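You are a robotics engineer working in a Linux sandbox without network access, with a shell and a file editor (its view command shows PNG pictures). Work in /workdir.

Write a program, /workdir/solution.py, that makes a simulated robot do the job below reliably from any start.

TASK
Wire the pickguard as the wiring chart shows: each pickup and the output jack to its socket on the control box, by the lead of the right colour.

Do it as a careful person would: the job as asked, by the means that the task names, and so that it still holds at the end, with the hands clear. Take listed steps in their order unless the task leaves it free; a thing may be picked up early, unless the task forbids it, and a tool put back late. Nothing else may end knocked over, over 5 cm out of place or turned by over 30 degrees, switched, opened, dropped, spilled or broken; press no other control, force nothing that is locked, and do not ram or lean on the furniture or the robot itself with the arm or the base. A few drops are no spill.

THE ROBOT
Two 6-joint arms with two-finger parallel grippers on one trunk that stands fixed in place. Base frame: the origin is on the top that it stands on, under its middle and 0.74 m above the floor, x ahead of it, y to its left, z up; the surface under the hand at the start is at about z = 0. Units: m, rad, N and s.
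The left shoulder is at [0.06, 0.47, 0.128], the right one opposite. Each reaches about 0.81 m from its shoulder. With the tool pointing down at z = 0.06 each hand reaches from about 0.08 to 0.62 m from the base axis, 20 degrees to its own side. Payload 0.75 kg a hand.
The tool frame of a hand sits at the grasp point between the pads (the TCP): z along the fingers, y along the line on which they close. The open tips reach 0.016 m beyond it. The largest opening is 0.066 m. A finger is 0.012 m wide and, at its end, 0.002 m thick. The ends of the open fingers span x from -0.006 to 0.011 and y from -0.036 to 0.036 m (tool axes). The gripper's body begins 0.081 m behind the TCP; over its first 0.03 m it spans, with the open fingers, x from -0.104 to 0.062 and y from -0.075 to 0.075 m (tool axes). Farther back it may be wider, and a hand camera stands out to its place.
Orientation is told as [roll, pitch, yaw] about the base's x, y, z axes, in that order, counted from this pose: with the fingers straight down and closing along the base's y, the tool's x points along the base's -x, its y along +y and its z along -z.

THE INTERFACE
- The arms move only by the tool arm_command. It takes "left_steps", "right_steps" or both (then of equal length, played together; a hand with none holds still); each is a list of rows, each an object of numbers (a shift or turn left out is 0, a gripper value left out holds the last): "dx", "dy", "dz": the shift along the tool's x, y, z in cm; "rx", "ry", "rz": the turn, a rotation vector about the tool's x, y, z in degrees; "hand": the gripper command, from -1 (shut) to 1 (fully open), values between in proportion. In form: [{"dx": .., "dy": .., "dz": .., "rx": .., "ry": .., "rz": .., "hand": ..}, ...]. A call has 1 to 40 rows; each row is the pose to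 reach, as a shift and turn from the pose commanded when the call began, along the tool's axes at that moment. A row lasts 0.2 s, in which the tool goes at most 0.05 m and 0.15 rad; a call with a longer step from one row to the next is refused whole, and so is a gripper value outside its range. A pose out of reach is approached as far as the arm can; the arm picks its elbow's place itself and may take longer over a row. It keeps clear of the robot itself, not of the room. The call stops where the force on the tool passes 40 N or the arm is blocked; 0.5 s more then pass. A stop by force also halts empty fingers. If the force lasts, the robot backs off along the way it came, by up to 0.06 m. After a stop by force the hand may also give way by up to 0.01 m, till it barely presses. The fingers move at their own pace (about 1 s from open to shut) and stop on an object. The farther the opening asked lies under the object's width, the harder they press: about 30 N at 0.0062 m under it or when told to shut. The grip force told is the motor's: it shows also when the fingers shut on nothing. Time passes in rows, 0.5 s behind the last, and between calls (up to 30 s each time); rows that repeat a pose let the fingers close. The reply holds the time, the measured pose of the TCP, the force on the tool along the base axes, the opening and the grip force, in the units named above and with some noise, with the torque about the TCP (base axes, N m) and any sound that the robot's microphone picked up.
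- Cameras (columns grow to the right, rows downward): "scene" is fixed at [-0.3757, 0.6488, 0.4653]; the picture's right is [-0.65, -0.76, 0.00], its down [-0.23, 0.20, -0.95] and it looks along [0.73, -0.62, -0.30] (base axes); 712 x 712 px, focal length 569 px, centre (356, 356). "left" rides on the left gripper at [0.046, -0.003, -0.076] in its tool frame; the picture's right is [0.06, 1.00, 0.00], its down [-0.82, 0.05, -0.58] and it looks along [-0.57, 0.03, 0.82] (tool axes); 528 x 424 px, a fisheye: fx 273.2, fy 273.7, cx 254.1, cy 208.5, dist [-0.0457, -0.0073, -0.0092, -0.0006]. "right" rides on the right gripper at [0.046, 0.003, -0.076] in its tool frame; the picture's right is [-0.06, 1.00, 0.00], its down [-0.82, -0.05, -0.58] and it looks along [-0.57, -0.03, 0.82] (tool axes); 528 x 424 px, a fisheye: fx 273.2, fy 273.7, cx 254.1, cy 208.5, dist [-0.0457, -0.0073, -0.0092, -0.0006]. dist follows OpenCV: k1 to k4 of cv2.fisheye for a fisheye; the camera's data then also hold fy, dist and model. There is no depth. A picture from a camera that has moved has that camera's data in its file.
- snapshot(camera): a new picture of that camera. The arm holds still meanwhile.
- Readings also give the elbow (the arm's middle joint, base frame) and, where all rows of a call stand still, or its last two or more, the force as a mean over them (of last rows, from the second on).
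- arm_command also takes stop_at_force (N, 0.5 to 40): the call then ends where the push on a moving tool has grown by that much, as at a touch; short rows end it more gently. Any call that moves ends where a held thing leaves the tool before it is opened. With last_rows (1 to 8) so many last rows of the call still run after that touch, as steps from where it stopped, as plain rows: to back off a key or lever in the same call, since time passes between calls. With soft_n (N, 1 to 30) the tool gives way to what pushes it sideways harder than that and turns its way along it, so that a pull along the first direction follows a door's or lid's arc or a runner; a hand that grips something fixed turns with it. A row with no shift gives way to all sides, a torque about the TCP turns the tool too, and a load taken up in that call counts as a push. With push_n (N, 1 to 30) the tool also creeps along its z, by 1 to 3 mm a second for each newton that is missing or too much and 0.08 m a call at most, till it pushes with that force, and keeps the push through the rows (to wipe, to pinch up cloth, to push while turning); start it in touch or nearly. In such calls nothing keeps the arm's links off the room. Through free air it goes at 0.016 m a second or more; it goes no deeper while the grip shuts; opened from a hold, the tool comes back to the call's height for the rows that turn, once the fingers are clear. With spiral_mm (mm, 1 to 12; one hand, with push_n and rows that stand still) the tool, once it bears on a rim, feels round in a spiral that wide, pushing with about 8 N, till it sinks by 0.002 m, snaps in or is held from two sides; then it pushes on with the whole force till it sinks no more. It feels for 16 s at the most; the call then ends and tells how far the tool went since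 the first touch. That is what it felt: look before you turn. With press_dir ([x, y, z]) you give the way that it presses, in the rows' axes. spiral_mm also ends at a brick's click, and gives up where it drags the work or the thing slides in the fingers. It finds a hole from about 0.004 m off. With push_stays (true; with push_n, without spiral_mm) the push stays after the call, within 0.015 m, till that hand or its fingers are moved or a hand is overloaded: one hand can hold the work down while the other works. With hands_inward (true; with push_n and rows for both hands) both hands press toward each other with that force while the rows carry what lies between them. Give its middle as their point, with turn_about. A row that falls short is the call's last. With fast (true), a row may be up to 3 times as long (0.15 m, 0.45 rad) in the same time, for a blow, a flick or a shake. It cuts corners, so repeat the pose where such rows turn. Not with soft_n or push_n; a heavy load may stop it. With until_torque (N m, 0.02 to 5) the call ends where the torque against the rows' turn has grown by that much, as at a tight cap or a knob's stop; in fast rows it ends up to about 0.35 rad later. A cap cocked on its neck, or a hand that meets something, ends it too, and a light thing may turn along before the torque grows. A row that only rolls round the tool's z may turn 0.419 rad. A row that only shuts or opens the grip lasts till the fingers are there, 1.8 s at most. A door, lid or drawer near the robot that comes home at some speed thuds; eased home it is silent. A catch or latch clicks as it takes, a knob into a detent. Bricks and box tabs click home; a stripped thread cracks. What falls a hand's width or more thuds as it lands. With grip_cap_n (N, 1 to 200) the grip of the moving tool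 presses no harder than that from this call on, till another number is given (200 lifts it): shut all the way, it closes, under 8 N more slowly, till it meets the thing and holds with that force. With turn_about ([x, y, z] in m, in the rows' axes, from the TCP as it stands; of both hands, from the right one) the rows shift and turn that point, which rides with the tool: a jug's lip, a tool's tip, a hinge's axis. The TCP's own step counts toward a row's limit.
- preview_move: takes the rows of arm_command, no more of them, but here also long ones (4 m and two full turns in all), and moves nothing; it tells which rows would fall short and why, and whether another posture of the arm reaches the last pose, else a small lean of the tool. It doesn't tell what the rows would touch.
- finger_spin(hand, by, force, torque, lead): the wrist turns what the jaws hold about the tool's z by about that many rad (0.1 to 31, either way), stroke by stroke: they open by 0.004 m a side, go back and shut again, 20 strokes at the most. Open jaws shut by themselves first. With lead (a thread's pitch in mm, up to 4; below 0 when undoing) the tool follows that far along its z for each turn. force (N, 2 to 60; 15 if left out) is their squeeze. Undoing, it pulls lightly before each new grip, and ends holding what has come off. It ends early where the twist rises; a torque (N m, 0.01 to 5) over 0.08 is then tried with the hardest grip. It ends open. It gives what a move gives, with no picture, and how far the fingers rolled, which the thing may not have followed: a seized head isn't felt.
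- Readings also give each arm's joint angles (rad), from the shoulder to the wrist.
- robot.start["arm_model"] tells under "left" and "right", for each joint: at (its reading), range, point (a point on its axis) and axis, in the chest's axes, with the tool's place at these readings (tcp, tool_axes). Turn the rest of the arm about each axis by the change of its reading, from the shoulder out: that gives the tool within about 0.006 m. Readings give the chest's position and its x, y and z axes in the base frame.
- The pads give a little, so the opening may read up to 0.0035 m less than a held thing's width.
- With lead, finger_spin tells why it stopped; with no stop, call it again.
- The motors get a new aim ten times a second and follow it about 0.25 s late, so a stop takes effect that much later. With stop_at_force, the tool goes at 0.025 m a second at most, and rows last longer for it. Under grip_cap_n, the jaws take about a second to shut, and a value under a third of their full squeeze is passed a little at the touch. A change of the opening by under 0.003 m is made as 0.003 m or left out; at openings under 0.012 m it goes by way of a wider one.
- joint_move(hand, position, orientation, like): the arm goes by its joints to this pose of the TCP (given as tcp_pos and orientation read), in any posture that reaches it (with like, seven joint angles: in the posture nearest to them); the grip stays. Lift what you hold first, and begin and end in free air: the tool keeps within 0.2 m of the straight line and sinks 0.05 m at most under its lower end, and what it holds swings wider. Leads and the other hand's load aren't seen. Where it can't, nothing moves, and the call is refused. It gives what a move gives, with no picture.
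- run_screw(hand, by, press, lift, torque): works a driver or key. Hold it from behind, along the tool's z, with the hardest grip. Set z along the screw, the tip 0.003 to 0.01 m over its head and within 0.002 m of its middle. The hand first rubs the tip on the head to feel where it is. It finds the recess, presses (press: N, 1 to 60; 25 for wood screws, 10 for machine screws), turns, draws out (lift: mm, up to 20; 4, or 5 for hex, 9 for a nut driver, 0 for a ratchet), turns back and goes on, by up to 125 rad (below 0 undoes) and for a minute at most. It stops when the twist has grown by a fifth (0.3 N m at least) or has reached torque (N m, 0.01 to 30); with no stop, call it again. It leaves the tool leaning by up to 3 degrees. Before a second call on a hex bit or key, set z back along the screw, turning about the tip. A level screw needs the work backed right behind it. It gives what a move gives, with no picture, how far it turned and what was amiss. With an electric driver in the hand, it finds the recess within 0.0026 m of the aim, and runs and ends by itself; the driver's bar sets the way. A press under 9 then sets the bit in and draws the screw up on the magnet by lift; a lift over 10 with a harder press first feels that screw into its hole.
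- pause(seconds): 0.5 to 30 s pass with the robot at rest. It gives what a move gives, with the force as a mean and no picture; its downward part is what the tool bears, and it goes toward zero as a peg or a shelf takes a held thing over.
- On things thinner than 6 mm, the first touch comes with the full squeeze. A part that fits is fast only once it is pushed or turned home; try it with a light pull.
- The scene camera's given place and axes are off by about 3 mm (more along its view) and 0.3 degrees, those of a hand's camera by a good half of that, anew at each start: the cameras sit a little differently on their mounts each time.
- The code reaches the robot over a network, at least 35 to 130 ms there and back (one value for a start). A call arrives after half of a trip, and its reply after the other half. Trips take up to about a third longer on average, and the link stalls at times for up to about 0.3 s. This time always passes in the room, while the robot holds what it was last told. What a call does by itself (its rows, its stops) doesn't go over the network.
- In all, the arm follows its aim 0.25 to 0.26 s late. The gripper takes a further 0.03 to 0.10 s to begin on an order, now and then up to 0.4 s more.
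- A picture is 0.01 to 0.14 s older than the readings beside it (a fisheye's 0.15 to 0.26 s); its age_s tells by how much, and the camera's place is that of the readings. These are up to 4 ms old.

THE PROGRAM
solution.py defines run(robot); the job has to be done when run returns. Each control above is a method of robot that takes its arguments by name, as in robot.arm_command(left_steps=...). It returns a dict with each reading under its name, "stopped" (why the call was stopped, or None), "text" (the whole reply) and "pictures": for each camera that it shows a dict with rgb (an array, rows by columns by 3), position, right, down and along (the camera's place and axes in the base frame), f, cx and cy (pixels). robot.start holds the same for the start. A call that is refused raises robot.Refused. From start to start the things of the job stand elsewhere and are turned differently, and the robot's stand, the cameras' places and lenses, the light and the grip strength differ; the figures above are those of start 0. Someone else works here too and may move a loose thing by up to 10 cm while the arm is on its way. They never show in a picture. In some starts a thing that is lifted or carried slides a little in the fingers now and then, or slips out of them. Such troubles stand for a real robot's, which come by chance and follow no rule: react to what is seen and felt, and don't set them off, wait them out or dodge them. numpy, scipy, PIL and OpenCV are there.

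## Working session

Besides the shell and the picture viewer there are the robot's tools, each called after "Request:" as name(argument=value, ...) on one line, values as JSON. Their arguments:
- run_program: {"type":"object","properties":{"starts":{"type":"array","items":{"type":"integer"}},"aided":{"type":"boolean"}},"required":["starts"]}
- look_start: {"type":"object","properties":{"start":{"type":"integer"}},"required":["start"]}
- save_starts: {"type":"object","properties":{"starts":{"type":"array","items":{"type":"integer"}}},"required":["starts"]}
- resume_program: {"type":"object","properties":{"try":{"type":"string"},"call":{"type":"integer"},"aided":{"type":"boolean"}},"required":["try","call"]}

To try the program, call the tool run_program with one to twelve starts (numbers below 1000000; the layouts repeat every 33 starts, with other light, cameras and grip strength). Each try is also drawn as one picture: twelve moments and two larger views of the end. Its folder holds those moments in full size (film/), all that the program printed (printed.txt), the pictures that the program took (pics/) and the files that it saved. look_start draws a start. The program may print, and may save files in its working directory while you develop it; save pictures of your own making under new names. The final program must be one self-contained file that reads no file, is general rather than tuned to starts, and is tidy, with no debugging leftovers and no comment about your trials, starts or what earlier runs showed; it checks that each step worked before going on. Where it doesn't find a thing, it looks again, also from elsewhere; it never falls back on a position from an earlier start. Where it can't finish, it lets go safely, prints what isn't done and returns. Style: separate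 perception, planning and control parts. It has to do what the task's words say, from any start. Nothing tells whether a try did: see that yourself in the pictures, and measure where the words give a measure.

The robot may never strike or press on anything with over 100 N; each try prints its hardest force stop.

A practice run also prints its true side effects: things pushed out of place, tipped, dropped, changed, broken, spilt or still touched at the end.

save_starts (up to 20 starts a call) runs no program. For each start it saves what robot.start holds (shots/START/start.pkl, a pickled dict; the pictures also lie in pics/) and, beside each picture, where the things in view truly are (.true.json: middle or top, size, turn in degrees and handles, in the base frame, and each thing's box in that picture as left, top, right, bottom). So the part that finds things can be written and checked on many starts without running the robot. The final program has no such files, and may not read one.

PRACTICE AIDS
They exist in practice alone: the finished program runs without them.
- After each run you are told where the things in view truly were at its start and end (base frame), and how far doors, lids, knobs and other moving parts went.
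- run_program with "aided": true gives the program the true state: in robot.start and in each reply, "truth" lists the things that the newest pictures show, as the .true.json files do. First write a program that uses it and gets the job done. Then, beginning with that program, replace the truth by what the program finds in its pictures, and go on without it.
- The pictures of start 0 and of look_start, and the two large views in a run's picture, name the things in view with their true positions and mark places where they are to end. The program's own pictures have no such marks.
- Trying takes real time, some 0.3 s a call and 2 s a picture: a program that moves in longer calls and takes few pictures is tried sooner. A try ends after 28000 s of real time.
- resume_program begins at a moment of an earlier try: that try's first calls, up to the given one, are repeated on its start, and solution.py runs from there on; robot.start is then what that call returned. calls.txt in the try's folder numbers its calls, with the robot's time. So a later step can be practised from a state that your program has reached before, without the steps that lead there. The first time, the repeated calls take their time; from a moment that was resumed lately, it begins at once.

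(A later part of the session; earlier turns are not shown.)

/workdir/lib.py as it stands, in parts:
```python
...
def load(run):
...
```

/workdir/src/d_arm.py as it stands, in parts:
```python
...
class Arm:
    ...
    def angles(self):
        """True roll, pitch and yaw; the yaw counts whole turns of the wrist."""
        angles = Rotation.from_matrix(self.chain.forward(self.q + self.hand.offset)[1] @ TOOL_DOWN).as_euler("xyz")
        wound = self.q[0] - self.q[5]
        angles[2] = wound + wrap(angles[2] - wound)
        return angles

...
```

```bash
cd /workdir && cat src/b_view.py src/b_plug.py
```

```text
# ============================================================================
# Perception: cameras
# ============================================================================

# A finger's outline as its camera sees it: tool x, distance out from the pad, tool z.
FINGER_OUTLINE = np.array([
    (0.008, 0.0, 0.016), (-0.001, 0.0, 0.016), (-0.0135, 0.0, -0.058), (-0.03, 0.0, -0.09), (0.0, 0.09, -0.09),
    (0.014, 0.09, -0.025), (0.014, 0.028, -0.025), (0.014, 0.0124, -0.029), (0.008, 0.002, 0.016)])
FIELD_RADIUS = 270      # px
LOWEST_ROW = 385


class Hand:
    """Where one hand and its camera truly are, given the joint readings."""

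    def __init__(self, start, side):
        self.side = side
        self.chain = Chain(start, side)
        picture = start["pictures"][side]
        self.focal = np.array([picture["f"], picture["fy"]])
        self.centre = np.array([picture["cx"], picture["cy"]])
        self.distortion = np.array(picture["dist"])
        axes = tool_axes(start[side + "_orientation"])
        self.mount = axes.T @ (np.array(picture["position"]) - start[side + "_tcp_pos"])
        self.mount_axes = axes.T @ self.given_axes(picture)
        # Joint offsets, shift and turn of the camera on its mount, and the px by which white things grow.
        self.errors = np.zeros(13)

    @staticmethod
    def given_axes(picture):
        return nearest_rotation(np.array([picture["right"], picture["down"], picture["along"]]).T)

    @property
    def offset(self):
        return self.errors[:6]

    def joints_at(self, picture, seed):
        """The joint readings that belong to a picture."""
        axes = self.given_axes(picture) @ self.mount_axes.T
        q = self.chain.inverse(np.array(picture["position"]) - axes @ self.mount, axes, seed)
        return seed if q is None else q

    def camera_on_tool(self):
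        return Camera(self, self.mount + self.errors[6:9], turn(self.errors[9:12]) @ self.mount_axes)

    def camera(self, q):
        position, axes, _ = self.chain.forward(q + self.offset)
        return self.camera_on_tool().carried(position, axes)


class Camera:
    """A hand's fisheye camera at a place."""

    def __init__(self, hand, position, axes):
        self.hand, self.position, self.axes = hand, position, axes

    def carried(self, position, axes):
        return Camera(self.hand, position + axes @ self.position, axes @ self.axes)

    def bend(self, angle):
        return 1 + np.polyval(np.r_[self.hand.distortion[::-1], 0], np.minimum(angle, 1.3) ** 2)

    def project(self, points):
        local = (points - self.position) @ self.axes
        radius = np.hypot(local[..., 0], local[..., 1]) + 1e-12
        angle = np.arctan2(radius, local[..., 2])
        return local[..., :2] * (angle * self.bend(angle) / radius)[..., None] * self.hand.focal + self.hand.centre

    def rays(self, pixels):
        flat = (np.asarray(pixels, float) - self.hand.centre) / self.hand.focal
        radius = np.linalg.norm(flat, axis=-1) + 1e-12
        angle = radius
        for _ in range(10):
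            angle = radius / self.bend(angle)
        return np.concatenate([flat * (np.sin(angle) / radius)[..., None], np.cos(angle)[..., None]], -1) @ self.axes.T


class View:
    """A hand camera's picture with the joint readings at which it was taken."""

    def __init__(self, hand, picture, seed, opening):
        self.hand = hand
        self.q = hand.joints_at(picture, seed)
        self.rgb = np.asarray(picture["rgb"], np.float32)
        self.free = self.unhidden(opening)

    @property
    def camera(self):
        return self.hand.camera(self.q)

    def unhidden(self, opening):
        """Mask of the pixels that show the room, not the fingers."""
        mask = np.zeros(self.rgb.shape[:2], np.uint8)
        cv2.circle(mask, tuple(int(c) for c in self.hand.centre), FIELD_RADIUS, 1, -1)
        mask[LOWEST_ROW:] = 0
        for side in (-1, 1):
            outline = subdivided(np.vstack([FINGER_OUTLINE, FINGER_OUTLINE[:1]]), 0.004)
            outline[:, 1] = side * (outline[:, 1] + opening / 2)
            cv2.fillPoly(mask, [self.hand.camera_on_tool().project(outline).round().astype(np.int32)], 0)
        return cv2.erode(mask, np.ones((9, 9), np.uint8), borderValue=0).astype(np.float32)

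    def shows(self, pixels):
        return sample(self.free, pixels) > 0.99

    def seen_from_above(self, points):
        """The colours at points of a level grid, and where they are known."""
        pixels = self.camera.project(points)
        return sample(self.rgb, pixels), self.shows(pixels)


def sample(image, pixels):
    """Values of an image at an array of (column, row) places; zero outside it."""
    flat = np.asarray(pixels, np.float32).reshape(-1, 2)
    padded = np.pad(flat, ((0, -len(flat) % 256), (0, 0))).reshape(-1, 256, 2)
    values = cv2.remap(image, padded, None, cv2.INTER_LINEAR)
    return values.reshape((-1,) + image.shape[2:])[:len(flat)].reshape(np.shape(pixels)[:-1] + image.shape[2:])


def level_grid(low, high, z, pitch):
    """Points of a level grid; rows run along x, columns along y."""
    x, y = np.meshgrid(np.arange(low[0], high[0], pitch), np.arange(low[1], high[1], pitch), indexing="ij")
    return np.stack([x, y, np.full_like(x, z)], -1)


def subdivided(points, pitch):
    """Points along a polyline, about pitch apart."""
    length = np.r_[0, np.cumsum(np.linalg.norm(np.diff(points, axis=0), axis=1))]
    stations = np.linspace(0, length[-1], int(length[-1] / pitch) + 2)
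    return np.stack([np.interp(stations, length, column) for column in points.T], -1)


# ============================================================================
# Perception: plugs and leads
# ============================================================================

COLOURS = ("white", "yellow", "blue", "red")
PLUG_RADIUS = 0.005
BODY_HALF = 0.012       # a plug's place is the middle of its body
BOOT_END = -0.022
PIN_TIP = 0.0255
BOARD_TOP = 0.010
BOARD_LOW, BOARD_HIGH = np.array([-0.074, -0.224]), np.array([0.117, 0.232])
GUARD_OUTLINE = np.vstack([(BAND_INNER + BAND_WIDTH * BAND_INTO)[BAND_INNER[:, 1] < 0.1861][:105, :2],
                           [(0.075, -0.11), (0.075, 0.0), (0.105, 0.14), (0.105, 0.21), (-0.06, 0.216)]])


class Plug:
    """A plug's place and the direction of its pin."""

    def __init__(self, centre, yaw, pitch, score=0.0):
        self.centre, self.yaw, self.pitch, self.score = np.array(centre, float), yaw, pitch, score

    @property
    def axis(self):
        return axis_of(self.yaw, self.pitch)

    def at(self, along):
        return self.centre + np.multiply.outer(along, self.axis)


def axis_of(yaw, pitch):
    """Direction for a yaw and a pitch; a positive pitch points down."""
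    return np.stack([np.cos(yaw) * np.cos(pitch), np.sin(yaw) * np.cos(pitch), -np.sin(pitch) + 0 * yaw], -1)


def ground_height(board, points):
    """Height of what lies under the points: table, board, pickguard or block."""
    local = board.to_local(np.reshape(points, (-1, 3)))
    height = BOARD_TOP * np.all((local[:, :2] > BOARD_LOW) & (local[:, :2] < BOARD_HIGH), axis=1)
    outline = GUARD_OUTLINE.astype(np.float32)
    for i in np.flatnonzero(height):
        if cv2.pointPolygonTest(outline, (float(local[i, 0]), float(local[i, 1])), False) >= 0:
            height[i] = GUARD_TOP
    over = np.all((local[:, None, :2] > BLOCKS[:, :2, 0]) & (local[:, None, :2] < BLOCKS[:, :2, 1]), axis=2)
    return np.maximum(height, (over * BLOCKS[:, 2, 1]).max(1)).reshape(np.shape(points)[:-1])


def ramp(values, low, high):
    return np.clip((values - low) / (high - low), 0, 1)


def colour_maps(view):
    """For each lead's colour, how much each pixel looks like it, from 0 to 1."""
    logs = np.log(cv2.GaussianBlur(view.rgb, (0, 0), 0.6) + 8)
    warm, pale = logs[..., 0] - logs[..., 1], logs[..., 1] - logs[..., 2]
    grey = (np.abs(warm) < 0.15) & (np.abs(pale) < 0.2) & (logs[..., 1] > 4.2) & (view.free > 0)
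    if grey.sum() > 500:
        warm, pale = warm - np.median(warm[grey]), pale - np.median(pale[grey])
    dimmest = view.rgb.min(-1)
    usual = cv2.medianBlur(dimmest.astype(np.uint8), 61).astype(np.float32)
    lit = ramp(view.rgb.max(-1), 20, 40)
    return {"blue": lit * ramp(-warm - pale, 0.2, 0.6),
            "red": lit * ramp(warm - pale, 0.15, 0.55) * ramp(warm, 0.2, 0.5),
            "yellow": lit * ramp(pale - 2 * warm, 0.12, 0.34) * ramp(warm, -0.25, -0.1) * ramp(pale, 0.15, 0.3),
            "white": (ramp(np.log((dimmest + 8) / (usual + 8)), 0.05, 0.19)
                      * ramp(-np.hypot(warm, pale), -0.22, -0.12) * ramp(dimmest, 70, 100))}


def board_whites(view, board):
    """Mask of the board's own white parts: border, labels and sockets."""
    mask, camera = np.zeros(view.free.shape, np.uint8), view.camera
    inner, into = BAND_INNER, BAND_INTO
    for a, b in zip(inner - 0.002 * into, inner + (BAND_WIDTH + 0.002) * into):
        ends = camera.project(board.to_base([a, b]))
        thickness = 1 + int(0.003 * view.hand.focal[0] / np.linalg.norm(board.to_base(a) - camera.position))
        cv2.line(mask, *ends.round().astype(int).tolist(), 1, thickness)
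    for low, high, z in (((-0.058, 0.037), (-0.042, 0.218), GUARD_TOP), ((-0.062, -0.212), (-0.040, -0.172), BOARD_TOP),
                         ((-0.004, -0.125), (0.11, 0.222), GUARD_TOP), ((0.0, -0.21), (0.07, 0.18), 0.05)):
        corners = np.array([(*low, z), (low[0], high[1], z), (*high, z), (high[0], low[1], z), (*low, z)])
        cv2.fillPoly(mask, [camera.project(board.to_base(subdivided(corners, 0.01))).round().astype(np.int32)], 1)
    return mask > 0


class Sighting:
    """What one view shows of the loose plugs of one colour."""

    def __init__(self, view, colour, board=None, seated=()):
        self.view, self.camera, self.maps = view, view.camera, colour_maps(view)
        known = view.free > 0
        if board is not None:
            whites = board_whites(view, board)
            self.maps["white"] *= ~whites
            known &= ~whites | (colour != "white")
        covered = np.zeros(known.shape, np.uint8)
        for plug in seated:
            thickness = int(0.013 * view.hand.focal[0] / np.linalg.norm(plug.centre - self.camera.position)) + 2
            cv2.line(covered, *self.camera.project(plug.at(np.array([-0.018, 0.012]))).round().astype(int).tolist(),
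                     1, thickness)
        self.known = (known & (covered == 0)).astype(np.float32)
        self.signal = ((self.maps[colour] - 0.5) * self.known).astype(np.float32)

    def scores(self, centres, axes, margin):
        """How well the outlines of plugs at these places fit: 1 at best, 0 where nothing is seen."""
        along, across, towards, weight = outline_probes(margin).T
        sight = unit(centres - self.camera.position)
        side = unit(np.cross(axes, sight))
        rim = np.cross(side, axes) * -np.sign((axes * sight).sum(-1, keepdims=True))
        points = (centres[:, None] + along[:, None] * axes[:, None] + across[:, None] * side[:, None]
                  + towards[:, None] * rim[:, None])
        return sample(self.signal, self.camera.project(points)) @ weight * 2 / np.abs(weight).sum()

    def clutter(self, points):
        """The share of the points at which some lead shows."""
        return sample(np.max(list(self.maps.values()), 0).astype(np.float32), self.camera.project(points)).mean()


def outline_probes(margin):
    """Points just inside (weight above 0) and just outside a plug's outline: along, across, towards the eye, weight."""
    probes = []
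    sides = [(s, 0.0051, 1) for s in np.linspace(-0.009, 0.009, 7)]
    sides += [(-0.0145, 0.0037, 1.5), (-0.017, 0.0033, 1.5), (-0.0195, 0.0028, 1.5)]
    for along, radius, weight in sides:
        for side in (-1, 1):
            probes += [(along, side * (radius - margin), 0, weight), (along, side * (radius + margin), 0, -weight)]
    for angle in np.radians([40, 55, 125, 140]):
        for sign in (-1, 1):
            probes.append((BODY_HALF - 1.2 * sign * margin, 0.0049 * np.cos(angle), 0.0049 * np.sin(angle), 2 * sign))
    probes += [(-0.024, 0, 0, 1.5), (-0.027, 0, 0, 1.5), (0.021, 0, 0, -1.5), (0.031, 0, 0, -1.5)]
    return np.array(probes)


def best_of(score, start, spread, rounds=10, count=250):
    """The parameters near start with the highest score, by ever narrower random search."""
    chance = np.random.default_rng(0)
    mean, shape = np.array(start, float), np.diag(np.square(spread))
    for _ in range(rounds):
        tries = chance.multivariate_normal(mean, shape, count, method="eigh")
        elite = tries[np.argsort(-score(tries))[:count // 8]]
        mean, shape = elite.mean(0), 0.75 * np.cov(elite.T) + 0.25 * shape
    return mean, score(mean[None])[0]


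def find_plugs(sighting, board):
    """The plugs that one view shows, taken to lie level on what is under them; the clearest first."""
    camera = sighting.camera
    thickness = cv2.distanceTransform((sighting.signal > 0).astype(np.uint8), cv2.DIST_L2, 5)
    rows, columns = np.nonzero((thickness >= 1.9) & (thickness == cv2.dilate(thickness, np.ones((9, 9)))))
    yaws, found, tried = np.radians(np.arange(0, 360, 12)), [], []
    for i in np.argsort(-thickness[rows, columns])[:120]:
        ray = camera.rays([columns[i], rows[i]])
        if ray[2] > -0.35:
            continue
        for level in (GUARD_TOP, BOARD_TOP, 0.0):
            seed = camera.position + ray * (level + PLUG_RADIUS - camera.position[2]) / ray[2]
            if ground_height(board, seed) >= level:
                break
        size = thickness[rows[i], columns[i]] * np.linalg.norm(seed - camera.position) / camera.hand.focal[0]
        behind = board.to_local(seed)[0] > 0.1 and BOARD_LOW[1] < board.to_local(seed)[1] < BOARD_HIGH[1]
        if behind or not 0.0028 < size < 0.009 or any(np.linalg.norm(seed - other) < 0.006 for other in tried):
            continue
        tried.append(seed)
        axes = np.repeat(axis_of(yaws, 0.0), 7, 0)
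        centres = seed + axes * np.tile(np.linspace(-0.009, 0.009, 7), len(yaws))[:, None]
        scores = sighting.scores(centres, axes, 0.0018)
        if scores.max() > 0.4:
            best = scores.argmax()
            x, score = best_of(lambda x: sighting.scores(np.c_[x[:, :2], np.full(len(x), seed[2])],
                                                         axis_of(x[:, 2], 0.0), 0.0013),
                               np.r_[centres[best, :2], yaws[best // 7]], [0.002, 0.002, 0.1], 5, 80)
            found.append(Plug(np.r_[x[:2], seed[2]], x[2], 0.0, score))
    return distinct([plug for plug in found if plug.score > 0.5])


def distinct(plugs):
    """The plugs without repeats, the clearest first."""
    kept = []
    for plug in sorted(plugs, key=lambda plug: -plug.score):
        if all(np.linalg.norm((plug.centre - other.centre)[:2]) > 0.012 for other in kept):
            kept.append(plug)
    return kept


def fit_plug(sightings, guess):
    """The plug near guess that fits several views; its score is that of the worst of them."""
    def scores(x, margin):
        return np.array([sighting.scores(x[:, :3], axis_of(x[:, 3], x[:, 4]), margin) for sighting in sightings])

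    x = np.r_[guess.centre, guess.yaw, guess.pitch]
    free = np.array([1, 1, len(sightings) > 1, 1, len(sightings) > 1])
    for margin, spread in ((0.0018, [0.003, 0.003, 0.004, 0.1, 0.15]), (0.0007, [0.001, 0.001, 0.0015, 0.03, 0.06])):
        x, _ = best_of(lambda x: scores(x, margin).mean(0), x, free * spread)
    return Plug(x[:3], x[3], x[4], scores(x[None], 0.0013).min())


def plug_in_socket(board, socket, gap=0.0):
    """A plug in a socket, gap short of home."""
    return Plug(board.socket(socket) - (BODY_HALF + gap) * board.axes[:, 0], board.pose[2], 0.0)


def measure_gap(view, colour, board, socket):
    """How far the plug in a socket is from home; None if no plug of the colour is in it."""
    sighting, home = Sighting(view, colour), plug_in_socket(board, socket)

    def scores(x, margin):
        centres = home.centre + np.c_[-x[:, 0], x[:, 1], 0 * x[:, 0]] @ board.axes.T
        return sighting.scores(centres, axis_of(home.yaw + x[:, 2], 0.0), margin)

    gaps = np.arange(-0.002, 0.012, 0.0005)
    start = gaps[scores(np.c_[gaps, 0 * gaps, 0 * gaps], 0.0013).argmax()]
    x, _ = best_of(lambda x: scores(x, 0.0008), [start, 0, 0], [0.001, 0.0006, 0.02], 6, 120)
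    #D note('gap', socket, x * 1000, scores(x[None], 0.0013))
    return x[0] if scores(x[None], 0.0013)[0] > 0.55 and abs(x[1]) < 0.003 else None
```

```bash
cd /workdir && cat src/b_board.py; cat dev.py build.py lib.py; head -40 runs/014_start0/trace.txt | cut -c1-400
```

```text
# ============================================================================
# Perception: the pickguard, and the hands' errors against it
# ============================================================================

# Board frame: origin on the table under the face of socket N, x into the sockets, y to the left.
GUARD_TOP = 0.026
SOCKET_HEIGHT = 0.0385
RING_RADIUS = 0.008
SOCKETS = {"NECK": 0.1664, "MIDDLE": 0.1132, "BRIDGE": 0.060,
           "N": 0.0, "M": -0.034, "B": -0.068, "OUT": -0.102, "JACK": -0.1933}
BAND_WIDTH = 0.013
# The inner edge of the pickguard's white border in mm, in pieces that have the border on their right.
BAND_PIECES = [
    [(-51.1, 186.0), (-54.9, 140.6), (-55.9, 110.4), (-55.5, 85.3), (-52.7, 55.3), (-49.3, 32.6), (-46.3, 10.0),
     (-45.1, -12.5), (-46.1, -35.1), (-48.2, -57.8), (-49.7, -77.8), (-49.7, -97.9), (-46.5, -115.5),
     (-38.7, -130.5), (-27.4, -139.6), (-12.6, -144.6), (5.0, -146.3), (20.0, -145.2), (35.7, -141.5),
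     (50.1, -134.9), (59.4, -127.6)],
    [(-4.0, 203.3), (-22.6, 203.5), (-44.0, 203.0)],
    [(62.0, 183.5), (18.0, 183.5)],
    [(69.1, 32.4), (74.1, 45.0), (84.9, 77.6), (87.5, 90.3), (91.8, 130.5), (92.7, 148.1), (93.6, 186.0)]]
LABELLED = (0.032, 0.189)       # span of y in which labels lie over the border's inner edge
# What stands on the pickguard and beside it: x, y and z from and to.
BLOCKS = np.array([
    [(0.0, 0.089), (0.153, 0.179), (0.026, 0.051)], [(0.0, 0.089), (0.100, 0.126), (0.026, 0.051)],
    [(0.0, 0.089), (0.047, 0.073), (0.026, 0.051)], [(0.0, 0.073), (-0.120, 0.019), (0.026, 0.051)],
    [(0.028, 0.068), (-0.115, 0.014), (0.051, 0.064)], [(-0.004, 0.05), (-0.209, -0.178), (0.010, 0.051)]])


class Board:
    """Where the board with the pickguard lies."""

    def __init__(self, pose):
        self.pose = np.array(pose, float)

    @property
    def axes(self):
        return turn(UP * self.pose[2])

    def to_base(self, points):
        return np.asarray(points) @ self.axes.T + np.r_[self.pose[:2], 0]

    def to_local(self, points):
        return (points - np.r_[self.pose[:2], 0]) @ self.axes

    def socket(self, name):
        return self.to_base([0.0, SOCKETS[name], SOCKET_HEIGHT])


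def band_stations():
    """Points on the border's inner edge, and the directions from them into the border."""
    points, normals = [], []
    for piece in BAND_PIECES:
        piece = np.c_[np.array(piece) / 1000, np.full(len(piece), GUARD_TOP)]
        length = np.r_[0, np.cumsum(np.linalg.norm(np.diff(piece, axis=0), axis=1))]
        curve, stations = CubicSpline(length, piece), np.arange(0, length[-1], 0.004)
        points.append(curve(stations))
        normals.append(np.cross(unit(curve(stations, 1)), UP))
    return np.vstack(points), np.vstack(normals)


def white_edges():
    """Points where the board turns white, each with the direction into the white and that along the edge."""
    inner, into = band_stations()
    along = np.cross(UP, into)
    plain = (inner[:, 0] > -0.046) | (inner[:, 1] < LABELLED[0]) | (inner[:, 1] > LABELLED[1])
    edges = [(inner[plain], into[plain], along[plain]), (inner + BAND_WIDTH * into - 0.0007 * UP, -into, along)]
    angle = np.arange(16) * np.pi / 8
    radial = np.c_[0 * angle, np.cos(angle), np.sin(angle)]
    for y in SOCKETS.values():
        edges.append(([-0.0002, y, SOCKET_HEIGHT] + RING_RADIUS * radial, -radial, np.cross([1, 0, 0], radial)))
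    return [np.vstack(column) for column in zip(*edges)]


BAND_INNER, BAND_INTO = band_stations()
EDGE_POINTS, EDGE_INTO, EDGE_ALONG = white_edges()
ON_RING = EDGE_POINTS[:, 2] > GUARD_TOP + 0.001


def hidden_by_blocks(eye, points):
    """Which points the blocks hide from the eye, both in the board frame."""
    span = (points - eye)[:, None, :, None]
    crossing = np.sort((BLOCKS - eye[:, None]) / np.where(np.abs(span) < 1e-9, 1e-9, span), axis=-1)
    enter, leave = crossing[..., 0].max(-1), crossing[..., 1].min(-1)
    return ((enter < leave) & (enter > 0) & (enter < 1)).any(1)


def match_band(view, board, reach):
    """The board's pose, within reach of the given one, at which the white border fits the view best."""
    pitch, best = 0.002, (-np.inf, board.pose)
    middle = BAND_INNER + BAND_INTO * BAND_WIDTH / 2
    shifts = np.arange(-reach, reach + 1e-6, pitch)
    low, high = middle.min(0) - reach - 0.06, middle.max(0) + reach + 0.06
    colours, known = view.seen_from_above(board.to_base(level_grid(low, high, GUARD_TOP, pitch)))
    white = np.log(colours.min(-1) + 20)
    ridge = np.minimum(white - cv2.morphologyEx(white, cv2.MORPH_OPEN, np.ones((13, 13))), 0.7)
    ridge = cv2.GaussianBlur((ridge - 0.15) * known, (0, 0), 1.0).astype(np.float32)
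    for yaw in np.radians(np.arange(-9, 9.1, 1.5)):
        places = (middle @ turn(UP * yaw).T)[::2, :2]
        grid = places + np.stack(np.meshgrid(shifts, shifts, indexing="ij"), -1)[:, :, None]
        score = sample(ridge, ((grid - low[:2]) / pitch)[..., ::-1]).mean(-1)
        i, j = np.unravel_index(score.argmax(), score.shape)
        if score[i, j] > best[0]:
            best = score[i, j], np.r_[board.to_base([shifts[i], shifts[j], 0])[:2], board.pose[2] + yaw]
    return Board(best[1])


def measure_edges(view, camera, board, reach, among=True):
    """The white edges found within reach px of where they are expected: indices, picture normals, places along these."""
    eye, points = board.to_local(camera.position), board.to_base(EDGE_POINTS)
    pixels = camera.project(points)
    tangent = unit(camera.project(board.to_base(EDGE_POINTS + 1e-4 * EDGE_ALONG)) - pixels)
    normal = tangent[:, ::-1] * [1, -1]
    scale = ((camera.project(board.to_base(EDGE_POINTS + 1e-3 * EDGE_INTO)) - pixels) * normal).sum(1)
    normal *= np.sign(scale)[:, None]
    facing = np.where(ON_RING, unit(eye - EDGE_POINTS)[:, 0] < -0.3, True)
    usable = (among & facing & (np.abs(scale) > np.where(ON_RING, 0.6, 0.3)) & view.shows(pixels)
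              & ~hidden_by_blocks(eye, EDGE_POINTS) & (~ON_RING | (reach <= 4)))
    steps = np.arange(-reach - 3, reach + 3.01, 0.25)
    lines = pixels[:, None] + steps[:, None] * normal[:, None]
    profile = sum(sample(view.rgb[..., 2], lines + k * tangent[:, None]) for k in (-0.7, 0, 0.7)) / 3
    rise = ndimage.gaussian_filter1d(profile, 3.2, order=1, axis=1) * 4
    rise *= view.shows(lines)
    peak = (rise * (np.abs(steps) <= reach) * (1 - 0.4 * (steps / reach) ** 2)).argmax(1).clip(1, len(steps) - 2)
    before, top, after = (rise[np.arange(len(peak)), peak + k] for k in (-1, 0, 1))
    found = usable & (top > 9) & (np.abs(before - after) < 2 * (2 * top - before - after))
    shift = steps[peak] + 0.125 * (after - before) / np.maximum(2 * top - before - after, 1e-6)
    return np.flatnonzero(found), normal[found], ((pixels * normal).sum(1) + shift)[found]


def edge_misfit(camera, board, edges):
    index, normal, place = edges
    return (camera.project(board.to_base(EDGE_POINTS[index])) * normal).sum(1) - place - camera.hand.errors[12]


def fit(misfit, start, mean, spread, scale, rounds=4):
    """Robust least squares with a Gaussian prior; misfits well beyond scale count for little."""
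    x = np.array(start, float)
    for _ in range(rounds):
        values = misfit(x)
        jac = np.stack([(misfit(x + 1e-3 * row) - values) / 1e-3 for row in np.diag(spread)], 1)
        weight = 1 / (scale ** 2 * (1 + (values / scale) ** 2) ** 2)
        x += spread * np.linalg.solve(jac.T @ (jac * weight[:, None]) + np.eye(len(x)),
                                      -jac.T @ (weight * values) - (x - mean) / spread)
    return x


def register(view, board, reach):
    """The board's edges in one view, found without trusting the camera's place; None if they don't fit."""
    board, given = match_band(view, board, reach), view.camera
    pivot = board.to_base([0, 0, GUARD_TOP])

    def moved(x):
        return Camera(view.hand, pivot + x[:3] + turn(x[3:]) @ (given.position - pivot), turn(x[3:]) @ given.axes)

    x, spread = np.zeros(6), np.array([0.01, 0.01, 0.01, 0.04, 0.04, 0.02])
    for search in (14, 12, 9, 7, 5, 4, 3, 2):
        edges = measure_edges(view, moved(x), board, search)
        if len(edges[0]) < 40:
            return None
        x = fit(lambda x: edge_misfit(moved(x), board, edges), x, 0, spread, search * 0.6, 3)
    return edges if np.sum(np.abs(edge_misfit(moved(x), board, edges)) < 0.7) >= 70 else None


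class Survey:
    """The board's pose and the hands' errors, fitted to all views of the board together."""

    ERROR_SPREAD = np.r_[np.full(6, 0.03), np.full(3, 0.002), np.full(3, 0.004), 0.3]

    def __init__(self, hands, guess):
        self.hands, self.board, self.views = hands, Board(guess), []

    def add(self, view):
        edges = register(view, self.board, 0.04 if self.views else 0.1)
        if edges is None:
            return False
        if not self.views:
            self.board.pose = match_band(view, self.board, 0.1).pose
        self.views.append((view, edges))
        for scale in (30, 8, 2):
            self.solve(scale, 2)
        return True

    def misfit(self, x):
        self.board.pose = x[:3]
        for hand, errors in zip(self.hands, x[3:].reshape(-1, 13)):
            hand.errors = errors
        return np.concatenate([edge_misfit(view.camera, self.board, edges) for view, edges in self.views])

    def solve(self, scale, rounds):
        start = np.concatenate([self.board.pose] + [hand.errors for hand in self.hands])
        spread = np.concatenate([np.full(3, 0.1)] + [self.ERROR_SPREAD] * len(self.hands))
        mean = np.r_[self.board.pose, 0 * start[3:]]
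        return self.misfit(fit(self.misfit, start, mean, spread, scale, rounds))

    def refine(self):
        """Measure all edges again where they are now expected; gives each view's count of edges that fit."""
        for reach, scale in ((4, 2), (2, 1)):
            self.views = [(view, measure_edges(view, view.camera, self.board, reach)) for view, _ in self.views]
            self.solve(scale, 3)
        return [np.sum(np.abs(edge_misfit(view.camera, self.board, edges)) < 0.7) for view, edges in self.views]


# ---- development logging
import pickle as _pk, time as _tm
FORCE_BOOT = False
class Spy:
    def __init__(s, robot):
        s._r = robot; s.start = robot.start; s.Refused = robot.Refused; s.log = [('start', {}, robot.start)]; s.out = open('trace.txt', 'w'); s.n = 0; s.truth = []; s.t = 0
    def __getattr__(s, name):
        f = getattr(s._r, name)
        def call(**k):
            r = f(**k); s.n += 1; s.log.append((name, k, {a: b for a, b in r.items() if a != 'truth' or name == 'snapshot'})); s.t = r.get('time', s.t)
            if name == 'snapshot': s.truth = r.get('truth', [])
            if 'heard' in r and r['heard'] != 'snap': note('HEARD', r['heard'])
            return r
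        return call
def spy(robot):
    global SPY; SPY = Spy(robot); return SPY
def note(*a): print('[%d]' % SPY.n, *a, file=SPY.out); SPY.out.flush()
def show(p): return '(%.1f %.1f %.1f y%.0f p%.1f s%.2f)' % (*(p.centre * 1000), np.degrees(p.yaw), np.degrees(p.pitch), p.score)
def truth(colour, p):
    T = [t for t in SPY.truth if t['name'] == colour + ' plug']
    if not T: return ''
    t = min(T, key=lambda t: np.linalg.norm(p.centre - t['centre'])); return 'TRUE %s y%d t%d' % (np.array(t['centre']) * 1000, t['yaw'] + 90, t['tilt'])
def keep(job): _pk.dump((job.board.pose, {k: h.errors for k, h in job.hands.items()}), open('cal.pkl', 'wb'))
np.set_printoptions(precision=2, suppress=True, linewidth=250)
_run = run
def run(robot):
    try: _run(robot)
    finally: _pk.dump(SPY.log, open('log.pkl', 'wb'))
import sys,re,glob
s=''.join(open(f).read() for f in sorted(glob.glob('/workdir/src/*.py')))
if sys.argv[1]=='final': s=re.sub(r'^ *#D .*\n','',s,flags=re.M)
else: s=re.sub(r'^( *)#D ',r'\1',s,flags=re.M)+open('/workdir/dev.py').read()+'\n'.join(sys.argv[2:])+'\n'
open('/workdir/solution.py','w').write(s); compile(s,'solution.py','exec')
import pickle,glob,sys,time,os
for f in ('a_geom','b_view','b_board','b_plug'):
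    if os.path.exists(f'/workdir/src/{f}.py'): exec(open(f'/workdir/src/{f}.py').read())
np.set_printoptions(precision=2,suppress=True,linewidth=200)
def dots(im,pts,col,k=2,r=1.1):
    for p in np.reshape(pts,(-1,2)): cv2.circle(im,tuple((((p+.5)*k-.5)*16).clip(-9e4,9e4).astype(int).tolist()),int(16*r),col,-1,cv2.LINE_AA,4)
def big(v,k=2): return cv2.resize(v.rgb,None,fx=k,fy=k,interpolation=cv2.INTER_CUBIC).clip(0,255).astype(np.uint8)
def save(ims,cols=2,name='v/m.png'):
    h=max(i.shape[0] for i in ims); w=max(i.shape[1] for i in ims); ims=[np.pad(i,((0,h-i.shape[0]),(0,w-i.shape[1]),(0,0))) for i in ims]
    ims+=[0*ims[0]]*(-len(ims)%cols); cv2.imwrite('/workdir/'+name,np.vstack([np.hstack(ims[i:i+cols]) for i in range(0,len(ims),cols)])[...,::-1])
def load(run):
    L=pickle.load(open(f'/workdir/runs/{run}/log.pkl','rb')); S=L[0][2]; H={k:Hand(S,k) for k in ('right','left')}; last=S; V=[]
    for i,(n,k,r) in enumerate(L):
        if 'right_tcp_pos' in r: last=r
        if n=='snapshot' and k['camera'] in H:
            s=k['camera']; v=View(H[s],r['pictures'][s],np.array(last[s+'_joint angles'])[MOVING_JOINTS],last[s+'_gripper_width']); v.n=i; v.truth=r.get('truth'); v.width=last[s+'_gripper_width']; V.append(v)
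    b=None
    if os.path.exists(f'/workdir/runs/{run}/cal.pkl'):
        p,e=pickle.load(open(f'/workdir/runs/{run}/cal.pkl','rb')); b=Board(p)
        for k in H: H[k].errors=e[k]
    return L,H,V,b
[46] survey right [224 141 122 179 133 165 136 177 141 108 203] [ 410.26 -174.8   -21.02] [ -0.84   2.45  -0.88 -50.57 -10.12  -6.43  -1.89   2.06  -0.37   2.73   2.65  -0.52 189.8 ]
[77] survey left [224 142 122 178 133 166 136 177 141 108 203  92 158 108 200 150 181] [ 403.66 -167.17    1.18] [-12.7    0.11  -7.22  37.82  14.48 -25.99  -0.8    0.53  -0.17   4.5    0.21   0.37 270.43]
[77] Traceback (most recent call last):
  File "solution.py", line 1235, in wire
    taken = self.take(colour, failures)
  File "solution.py", line 1073, in take
    options, looked = grasp_options(self.hands, self.search(colour, failures >= 4)), []
                                                ~~~~~~~~~~~^^^^^^^^^^^^^^^^^^^^^^^
  File "solution.py", line 1033, in search
    view = self.view_from(side, (*place, LOOKOUT_HEIGHT), (0, LOOKOUT_PITCH, yaw))
  File "solution.py", line 989, in view_from
    arm = self.use(side)
  File "solution.py", line 978, in use
    self.park(other)
    ~~~~~~~~~^^^^^^^
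  File "solution.py", line 984, in park
    self.arms[side].go(*PARKED[side], opening=FULL_OPENING)
    ~~~~~~~~~~~~~~~~~~^^^^^^^^^^^^^^^^^^^^^^^^^^^^^^^^^^^^^
  File "solution.py", line 877, in go
    raise Unreachable
<run_path>.Unreachable

[79] Traceback (most recent call last):
  File "solution.py", line 1235, in wire
    taken = self.take(colour, failures)
  File "solution.py", line 1073, in take
    options, looked = grasp_options(self.hands, self.search(colour, failures >= 4)), []
                                                ~~~~~~~~~~~^^^^^^^^^^^^^^^^^^^^^^^
  File "solution.py", line 1033, in search
    view = self.view_from(side, (*place, LOOKOUT_HEIGHT), (0, LOOKOUT_PITCH, yaw))
  File "solution.py", line 989, in view_from
    arm = self.use(side)
  File "solution.py", line 978, in use
    self.park(other)
    ~~~~~~~~~^^^^^^^
  File "solution.py", line 984, in park
    self.arms[side].go(*PARKED[side], opening=FULL_OPENING)
    ~~~~~~~~~~~~~~~~~~^^^^^^^^^^^^^^^^^^^^^^^^^^^^^^^^^^^^^
  File "solution.py", line 877, in go
    raise Unreachable
```

```bash
cd /workdir && python3 -c "
import pickle,numpy as np
np.set_printoptions(precision=3,suppress=True,linewidth=200)
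L=pickle.load(open('runs/014_start0/log.pkl','rb'))
for i,(n,k,r) in enumerate(L[:82]):
    if n=='preview_move' and 'every row' not in r['text'] or i>70: print(i,n,len(list(k.values())[0]) if n in('preview_move','arm_command') else '', r['text'][-400:] if n=='preview_move' else (r.get('left_tcp_pos'),r.get('left_orientation'),r.get('left_joint angles')))
print(L[0][2]['arm_model'])
"
```

```text
71 arm_command 6 ([0.4419, 0.0822, 0.1447], [0.204, 0.023, -2.295], [0.808, 0.538, 0.0, 1.084, -0.04, 1.319, -1.484])
72 arm_command 1 ([0.4444, 0.083, 0.1488], [0.21, 0.026, -2.29], [0.805, 0.538, 0.0, 1.072, -0.045, 1.326, -1.482])
73 arm_command 1 ([0.4434, 0.0797, 0.1499], [0.22, 0.031, -2.291], [0.812, 0.536, 0.0, 1.072, -0.052, 1.319, -1.475])
74 arm_command 1 ([0.444, 0.0811, 0.1462], [0.209, 0.033, -2.286], [0.81, 0.543, 0.0, 1.07, -0.054, 1.323, -1.473])
75 arm_command 1 ([0.4435, 0.0811, 0.1515], [0.216, 0.03, -2.286], [0.81, 0.532, 0.0, 1.07, -0.052, 1.325, -1.473])
76 pause  ([0.4434, 0.0812, 0.1518], [0.216, 0.03, -2.286], [0.81, 0.532, 0.0, 1.07, -0.052, 1.326, -1.473])
77 snapshot  (None, None, None)
78 arm_command 1 ([0.4426, 0.0827, 0.1535], [0.217, 0.031, -2.287], [0.81, 0.527, 0.0, 1.072, -0.052, 1.33, -1.473])
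79 arm_command 2 ([0.435, 0.0901, 0.2029], [0.218, 0.03, -2.285], [0.812, 0.487, 0.0, 0.974, -0.051, 1.466, -1.477])
80 arm_command 1 ([0.4347, 0.0903, 0.2035], [0.217, 0.03, -2.285], [0.812, 0.487, 0.0, 0.974, -0.051, 1.468, -1.477])
81 arm_command 2 ([0.4273, 0.0966, 0.2502], [0.213, 0.03, -2.281], [0.813, 0.487, 0.0, 0.815, -0.052, 1.63, -1.48])
{'left': {'at': [-0.00244, -0.06109, 0.0, 1.52018, 0.00157, 1.69663, -0.00436], 'range': [[-3.05433, 3.05433], [-1.81514, 1.22173], [0.0, 0.0], [0.03491, 3.10669], [-3.05433, 3.05433], [-1.8326, 2.19911], [-3.05433, 3.05433]], 'point': [[0.06, 0.47, -0.048], [0.06, 0.47, 0.0], [0.06, 0.47, 0.0], [0.1011, 0.4701, 0.3031], [0.2999, 0.4706, 0.3254], [0.3992, 0.4708, 0.3366], [0.3978, 0.4707, 0.2318]], 'axis': [[0.0, 0.0, -1.0], [-0.0025, 1.0, 0.0], [0.0, 0.0, 0.0], [-0.0025, 1.0, 0.0], [-0.9938, -0.0025, -0.1115], [-0.0023, 1.0, -0.0015], [0.0141, 0.0015, 0.9999]], 'slides': [False, False, False, False, False, False, False], 'tcp': [0.3965, 0.4705, 0.1368], 'tool_axes': [[-0.9999, 0.0013, 0.0133], [0.0013, 1.0, -0.0016], [-0.0133, -0.0015, -0.9999]]}, 'right': {'at': [0.55135, -0.19687, 0.0, 1.64724, 0.00279, 1.70431, 0.54803], 'range': [[-3.05433, 3.05433], [-1.81514, 1.22173], [0.0, 0.0], [0.03491, 3.10669], [-3.05433, 3.05433], [-1.8326, 2.19911], [-3.05433, 3.05433]], 'point': [[0.06, -0.47, -0.048], [0.06, -0.47, 0.0], [0.06, -0.47, 0.0], [0.0597, -0.4702, 0.3059], [0.2289, -0.3662, 0.3299], [0.3134, -0.3142, 0.342], [0.3121, -0.3146, 0.2372]], 'axis': [[0.0, 0.0, 1.0], [-0.5238, 0.8519, 0.0], [0.0, 0.0, 0.0], [-0.5238, 0.8519, 0.0], [0.8457, 0.52, 0.1202], [-0.5241, 0.8517, 0.0028], [-0.0126, -0.0045, -0.9999]], 'slides': [False, False, False, False, False, False, False], 'tcp': [0.311, -0.3151, 0.1422], 'tool_axes': [[-0.9999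, -0.0028, 0.0118], [-0.0029, 1.0, -0.0045], [-0.0118, -0.0045, -0.9999]]}}
```

```bash
cd /workdir && sed -i 's/wound = self.q\[0\] - self.q\[5\]/wound = np.sign(self.chain.axes[0, 2]) * (self.q[0] - self.q[5])/' src/d_arm.py && python3 build.py dev FORCE_BOOT=True && echo ok
```

```text
ok
```

Request:
run_program(starts=[0], aided=true)

```text
start 0: the program crashed; ended at 1272 s after 1385 calls; force stops 4, the hardest at 41 N; side effects: none; picture: runs/015_start0/film.png
truly, at the start (base frame, m): white lead middle [0.28, 0.086, 0.002]; white plug middle [0.191, 0.035, 0.005], turned 108.0 degrees; white plug middle [0.178, 0.075, 0.005], turned 107.0 degrees; yellow lead middle [0.288, -0.111, 0.002]; yellow plug middle [0.226, -0.045, 0.005], turned 33.0 degrees; yellow plug middle [0.261, -0.022, 0.005], turned 33.0 degrees; blue lead middle [0.227, -0.23, 0.002]; blue plug middle [0.245, -0.151, 0.005], turned -27.0 degrees; blue plug middle [0.282, -0.17, 0.005], turned -27.0 degrees; red lead middle [0.277, -0.479, 0.002]; red plug middle [0.203, -0.461, 0.005], turned 60.0 degrees; red plug middle [0.224, -0.425, 0.005], turned 60.0 degrees; long tone bar middle [0.315, 0.37, 0.007], turned 0.0 degrees; bridge plate middle [0.435, 0.31, 0.01], turned 0.0 degrees; plate rest middle [0.435, 0.31, 0.004], turned -90.0 degrees; short tone bar middle [0.305, 0.33, 0.006], turned 0.0 degrees
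truly, at the end (base frame, m): white lead middle [0.303, -0.09, 0.021]; white plug middle [0.393, 0.0, 0.039], turned -90.0 degrees; white plug middle [0.393, -0.166, 0.038], turned -90.0 degrees; yellow lead middle [0.321, -0.127, 0.031]; yellow plug middle [0.393, -0.053, 0.038], turned -89.0 degrees; yellow plug middle [0.393, -0.2, 0.039], turned -91.0 degrees; blue lead middle [0.323, -0.175, 0.02]; blue plug middle [0.388, -0.106, 0.038], turned -89.0 degrees; blue plug middle [0.393, -0.234, 0.038], turned -90.0 degrees; red lead middle [0.337, -0.306, 0.027]; red plug middle [0.393, -0.268, 0.039], turned -91.0 degrees; red plug middle [0.393, -0.36, 0.039], turned -90.0 degrees; long tone bar middle [0.315, 0.37, 0.007], turned 0.0 degrees; short tone bar middle [0.305, 0.33, 0.006], turned 0.0 degrees; finger brace middle [0.29, 0.29, 0.005], turned 0.0 degrees; finger brace middle [0.295, 0.255, 0.005], turned -2.0 degrees
Traceback (most recent call last):
  File "solution.py", line 1324, in run
    try: _run(robot)
         ~~~~^^^^^^^
  File "solution.py", line 1294, in run
    job.park(side)
    ~~~~~~~~^^^^^^
  File "solution.py", line 984, in park
    self.arms[side].go(*PARKED[side], opening=FULL_OPENING)
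    ~~~~~~~~~~~~~~~~~~^^^^^^^^^^^^^^^^^^^^^^^^^^^^^^^^^^^^^
  File "solution.py", line 877, in go
    raise Unreachable
<run_path>.Unreachable
```

```bash
cd /workdir && grep -v '^\[[0-9]*\]   push' runs/015_start0/trace.txt | grep -v '^  ' | cut -c1-220 | head -150
```

```text
[46] survey right [224 142 121 187 116 165 133 179 135 111 204] [ 410.22 -175.04  -20.47] [ -1.22   3.03  -1.9  -50.3   -9.65  -7.34  -1.54   1.9   -0.24   2.46   1.97  -0.5  193.71]
[77] survey left [224 142 123 184 116 166 133 179 136 111 202  87 129 109 198 160 175 177] [ 404.06 -167.97    0.52] [-12.76   3.95 -12.93  37.99  16.76 -26.08  -0.67   0.53  -0.28   4.04  -0.81   0.37 276.98]
[83] search blue ['(243.9 -156.2 5.0 y64 p0.0 s0.99)', '(281.6 -175.0 5.0 y63 p0.0 s0.97)']
[96] inspect 3 (282.0 -175.0 6.6 y63 p-2.6 s0.94) TRUE [ 282. -170.    5.] y63 t90
[96] grasp right False 0 [ 0.   -0.05  1.09] -0.002 0.017 blocked 0.017848939
[104] down [-0.33 -1.2  -0.41] [-4.12  5.38 -2.48]
[105] shut 0.009 (3.0 0.0 -9.4 y0 p-0.4 s0.00)
[117] glide [-3.22  0.09 -0.04]
[134] glide [-3.36 -0.47  1.9 ]
[156] gap B [ -0.6    0.51 -10.94] [1.]
[162] boot 0.006 [14.77  0.07  0.35]
[174] STOP stopped in row 1 (right hand): the force on the tool passed its limit at 40 N (the readings are from after the stop); the commanded pose is now the me
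[183] gap B [-0.27  0.3  -9.61] [1.]
[187] search blue ['(248.9 -153.4 5.0 y95 p0.0 s0.92)']
[200] inspect 3 (249.5 -154.2 6.4 y95 p-1.8 s0.99) TRUE [ 248. -149.    5.] y94 t90
[200] grasp right False 0 [ 0.   -0.03  1.66] 0.0 0.022 blocked 0.001653159
[207] down [-0.21  0.3  -1.29] [-1.5   7.28  5.47]
[208] shut 0.0095 (-0.4 -0.0 -9.3 y0 p-0.3 s0.00)
[219] glide [-3.76 -0.72  0.04]
[243] gap BRIDGE [ 5.21  0.13 14.17] [0.99]
[249] boot 0.006 [ 8.96 -0.54  0.47]
[271] gap BRIDGE [5.4  0.05 8.05] [0.98]
[279] boot 0.0055 [ 7.25  0.5  -1.04]
[301] gap BRIDGE [ 5.76 -0.13 11.06] [0.99]
[310] boot 0.006 [ 8.43 -0.92 -0.12]
[332] gap BRIDGE [5.72 0.07 7.44] [1.]
[339] boot 0.0055 [ 7.31 -0.72 -0.34]
[361] gap BRIDGE [ 5.42  0.3  14.19] [1.]
[365] search yellow ['(228.0 -49.2 5.0 y123 p0.0 s0.98)', '(263.0 -26.1 5.0 y123 p0.0 s0.98)']
[378] inspect 3 (263.2 -26.0 4.0 y124 p-1.1 s1.00) TRUE [261. -22.   5.] y123 t90
[378] grasp right False 0 [ 0.   -0.02  2.16] 0.0 0.022 blocked 0.0
[385] down [0.15 0.48 0.  ] [-0.78  1.34  3.93]
[386] shut 0.009 (-0.4 -0.0 -11.0 y0 p-0.1 s0.00)
[398] glide [-1.57 -0.49  0.5 ]
[420] gap M [ -0.25   0.56 -11.85] [1.]
[426] boot 0.006 [14.38 -0.08 -0.07]
[448] gap M [ -0.02   0.73 -14.78] [1.]
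[452] search yellow ['(228.7 -50.9 5.0 y123 p0.0 s0.89)']
[465] inspect 3 (228.7 -50.6 4.8 y122 p-0.1 s1.00) TRUE [227. -46.   5.] y122 t90
[465] grasp right False 0 [ 0.   -0.    2.13] 0.0 0.022 blocked 0.0
[472] down [ 0.74 -0.39 -0.11] [-4.06 -4.56 -0.34]
[473] shut 0.009 (-0.7 -0.0 -10.0 y0 p0.1 s0.00)
[486] glide [-1.17 -0.59 -0.22]
[509] gap MIDDLE [ 0.09  0.2  -0.77] [1.]
[518] boot 0.008 [15.46  0.09 -0.6 ]
[540] gap MIDDLE [ 0.1  -0.39 16.51] [1.]
[544] search red ['(206.7 -464.4 5.0 y151 p0.0 s0.99)', '(227.3 -427.6 5.0 y150 p0.0 s0.98)']
[560] inspect 3 (227.3 -428.1 6.5 y150 p-3.2 s0.95) TRUE [ 224. -425.    5.] y150 t90
[560] grasp right False 0 [ 0.   -0.06  2.63] 0.0 0.022 blocked 0.0
[567] down [ 0.05  0.48 -0.05] [-0.84  2.3  -7.18]
[568] shut 0.009 (-0.2 -0.0 -10.7 y0 p-0.1 s0.00)
[580] glide [-1.77 -0.42 -0.2 ]
[596] glide [-4.4  -0.76  1.79]
[618] gap JACK [-0.77 -0.29 -3.14] [1.]
[624] boot 0.0057 [14.4   0.74  0.6 ]
[633] STOP stopped in row 1 (right hand): the force on the tool passed its limit at 40 N (the readings are from after the stop); the commanded pose is now the me
[642] gap JACK [-0.37 -0.01 -8.73] [1.]
[646] search red ['(200.1 -451.9 5.0 y196 p0.0 s0.89)']
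[659] inspect 3 (200.6 -452.0 7.4 y197 p-1.4 s0.90) TRUE [ 196. -450.    5.] y196 t90
[659] grasp right True 0 [0.   0.02 0.3 ] 0.0 0.022 blocked 0.0
[664] STOP stops so far: 2, the hardest at 40 N
[665] STOP stops so far: 2, the hardest at 40 N
[666] STOP stops so far: 2, the hardest at 40 N
[667] STOP stops so far: 2, the hardest at 40 N
[667] down [-0.35  0.78 13.94] [-0.6   1.79  0.82]
[677] search red ['(200.7 -452.0 5.0 y195 p0.0 s0.85)', '(214.2 -445.8 5.0 y29 p0.0 s0.56)']
[690] inspect 3 (200.6 -452.3 7.6 y197 p0.9 s0.87) TRUE [ 196. -450.    5.] y196 t90
[690] grasp right True 0 [ 0.   -0.02  0.3 ] 0.0 0.022 blocked 3.0558946e-05
[695] STOP stops so far: 2, the hardest at 40 N
[696] STOP stops so far: 2, the hardest at 40 N
[697] STOP stops so far: 2, the hardest at 40 N
[698] STOP stops so far: 2, the hardest at 40 N
[699] STOP stops so far: 2, the hardest at 40 N
[699] down [-0.76 -0.76 21.48] [ 0.    7.17 -1.  ]
[709] search red ['(201.2 -452.2 5.0 y195 p0.0 s0.84)']
[722] inspect 3 (200.5 -451.7 5.6 y196 p4.1 s0.90) TRUE [ 196. -450.    5.] y196 t90
[722] grasp right True 0 [ 0.   -0.07  0.28] 0.0 0.022 blocked 1.4062073e-05
[806] search red ['(200.0 -452.3 5.0 y196 p0.0 s0.89)']
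[823] inspect 3 (200.4 -451.7 6.3 y196 p-0.3 s0.68) TRUE [ 196. -450.    5.] y196 t90
[823] grasp right True 0.4 [0.   0.4  0.27] -0.002 0.022 blocked 0.0018131696
[830] down [-0.34 -0.01 -0.8 ] [-3.66 -1.45 -1.59]
[831] shut 0.0095 (-1.8 0.0 -12.6 y0 p-23.4 s0.00)
[835] laid [ 280.85 -434.19   19.38] [-0.   0.4  2.1] 0.0095
[915] search red ['(266.4 -442.6 5.0 y269 p0.0 s0.97)']
[930] inspect 3 (266.0 -442.4 7.0 y268 p-2.4 s0.94) TRUE [ 265. -443.    5.] y268 t90
[930] grasp right False 0 [ 0.   -0.04 -1.6 ] 0.0 0.022 blocked 0.0
[937] down [ 0.01  1.81 -1.07] [ 5.53 -1.06  4.63]
[938] shut 0.0095 (0.6 0.0 -9.3 y0 p0.1 s0.00)
[949] glide [0.57 0.29 2.45]
[968] gap OUT [-0.4   0.08 -1.31] [1.]
[976] boot 0.0057 [14.4  -0.38 -0.04]
[998] gap OUT [ -0.18   0.48 -23.96] [1.]
[1002] search white ['(180.9 73.6 5.0 y198 p0.0 s0.98)', '(194.2 34.1 5.0 y199 p0.0 s0.94)']
[1020] inspect 3 (181.2 73.9 5.0 y198 p-1.1 s0.61) TRUE [178.  75.   5.] y197 t90
[1020] grasp left False 0 [ 0.   -0.02 -2.82] 0.0 0.022 blocked 0.0
[1028] down [ 0.6  -1.2  -0.51] [-5.41  0.56  2.77]
[1029] shut 0.009 (-0.5 0.0 -10.5 y0 p-0.0 s0.00)
[1032] laid [255.67  12.14  17.24] [ 0.01  0.01 -1.05] 0.009
[1040] search white ['(255.4 12.0 5.0 y295 p0.0 s1.00)', '(191.9 34.1 5.0 y211 p0.0 s0.93)']
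[1053] inspect 3 (255.4 12.1 6.2 y296 p-0.1 s0.99) TRUE [256.  12.   6.] y-64 t87
[1053] grasp right False 0 [ 0.   -0.   -1.12] 0.0 0.022 blocked 0.0
[1060] down [-1.2  -0.42 -0.39] [ 0.44  2.32 -3.39]
[1061] shut 0.009 (1.7 0.0 -8.8 y0 p-0.1 s0.00)
[1072] glide [-1.55  0.09 -0.63]
[1088] glide [-3.61  1.14  1.03]
[1113] gap N [-0.03  0.67 12.56] [1.]
[1119] boot 0.0057 [13.9   0.81 -0.08]
[1131] STOP stopped in row 1 (right hand): the force on the tool passed its limit at 40 N (the readings are from after the stop); the commanded pose is now the me
[1140] gap N [-0.38  1.32  8.79] [0.98]
[1144] search white ['(161.7 -7.5 5.0 y121 p0.0 s0.76)', '(316.2 -173.0 5.0 y-5 p0.0 s0.65)']
[1157] inspect 3 (162.7 -8.5 5.7 y122 p-4.7 s0.94) TRUE [160.  -3.   5.] y122 t90
[1157] grasp right False 0 [ 0.   -0.08  2.13] 0.0 0.022 blocked 0.0
[1164] down [-0.23  0.08 -0.74] [-0.61 -0.47 -2.48]
[1165] shut 0.009 (0.3 -0.0 -9.4 y0 p0.0 s0.00)
[1177] glide [-4.09  0.56  0.23]
[1194] glide [-3.31  0.73  1.3 ]
[1295] search white ['(388.6 -6.8 31.0 y0 p0.0 s0.80)', '(322.9 -116.2 5.0 y255 p0.0 s0.64)', '(352.1 -576.3 5.0 y301 p0.0 s0.56)', '(336.6 -550.6 5.0 y117 p0.0 s0.54)', '(308.1 -160.4 5.0 y168 p0.0 s0.53)', '(324.8 -102
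[1302] inspect 1 (392.0 1.0 31.0 y-0 p0.0 s0.66) TRUE [393.   0.  39.] y0 t89
[1302] grasp right False 0 [ 0.  0. -0.] 0.0 0.022 blocked 0.0
[1311] down [ 0.69 -1.52 -1.13] [-7.16 -2.18 -2.23]
[1312] shut 0.0077 (-0.7 0.0 -9.7 y0 p0.2 s0.00)
[1313] STOP stopped in row 3 (right hand): the force on the tool passed its limit at 41 N (the readings are from after the stop); the commanded pose is now the me
[1313] move fell short [-0.   -0.   -0.05] ['stops so far: 4, the hardest at 41 N', 'stopped in row 3 (right hand): the force on the tool passed its limit at 41 N (the readings are from after the stop); the commanded pos
[1313] Traceback (most recent call last):
<run_path>.Unreachable

[1315] Traceback (most recent call last):
<run_path>.Unreachable

[1316] Traceback (most recent call last):
<run_path>.Unreachable

[1317] Traceback (most recent call last):
<run_path>.Unreachable

[1318] Traceback (most recent call last):
<run_path>.Unreachable

[1319] Traceback (most recent call last):
<run_path>.Unreachable

[1320] Traceback (most recent call last):
<run_path>.Unreachable

[1321] Traceback (most recent call last):
<run_path>.Unreachable

[1322] Traceback (most recent call last):
<run_path>.Unreachable
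```

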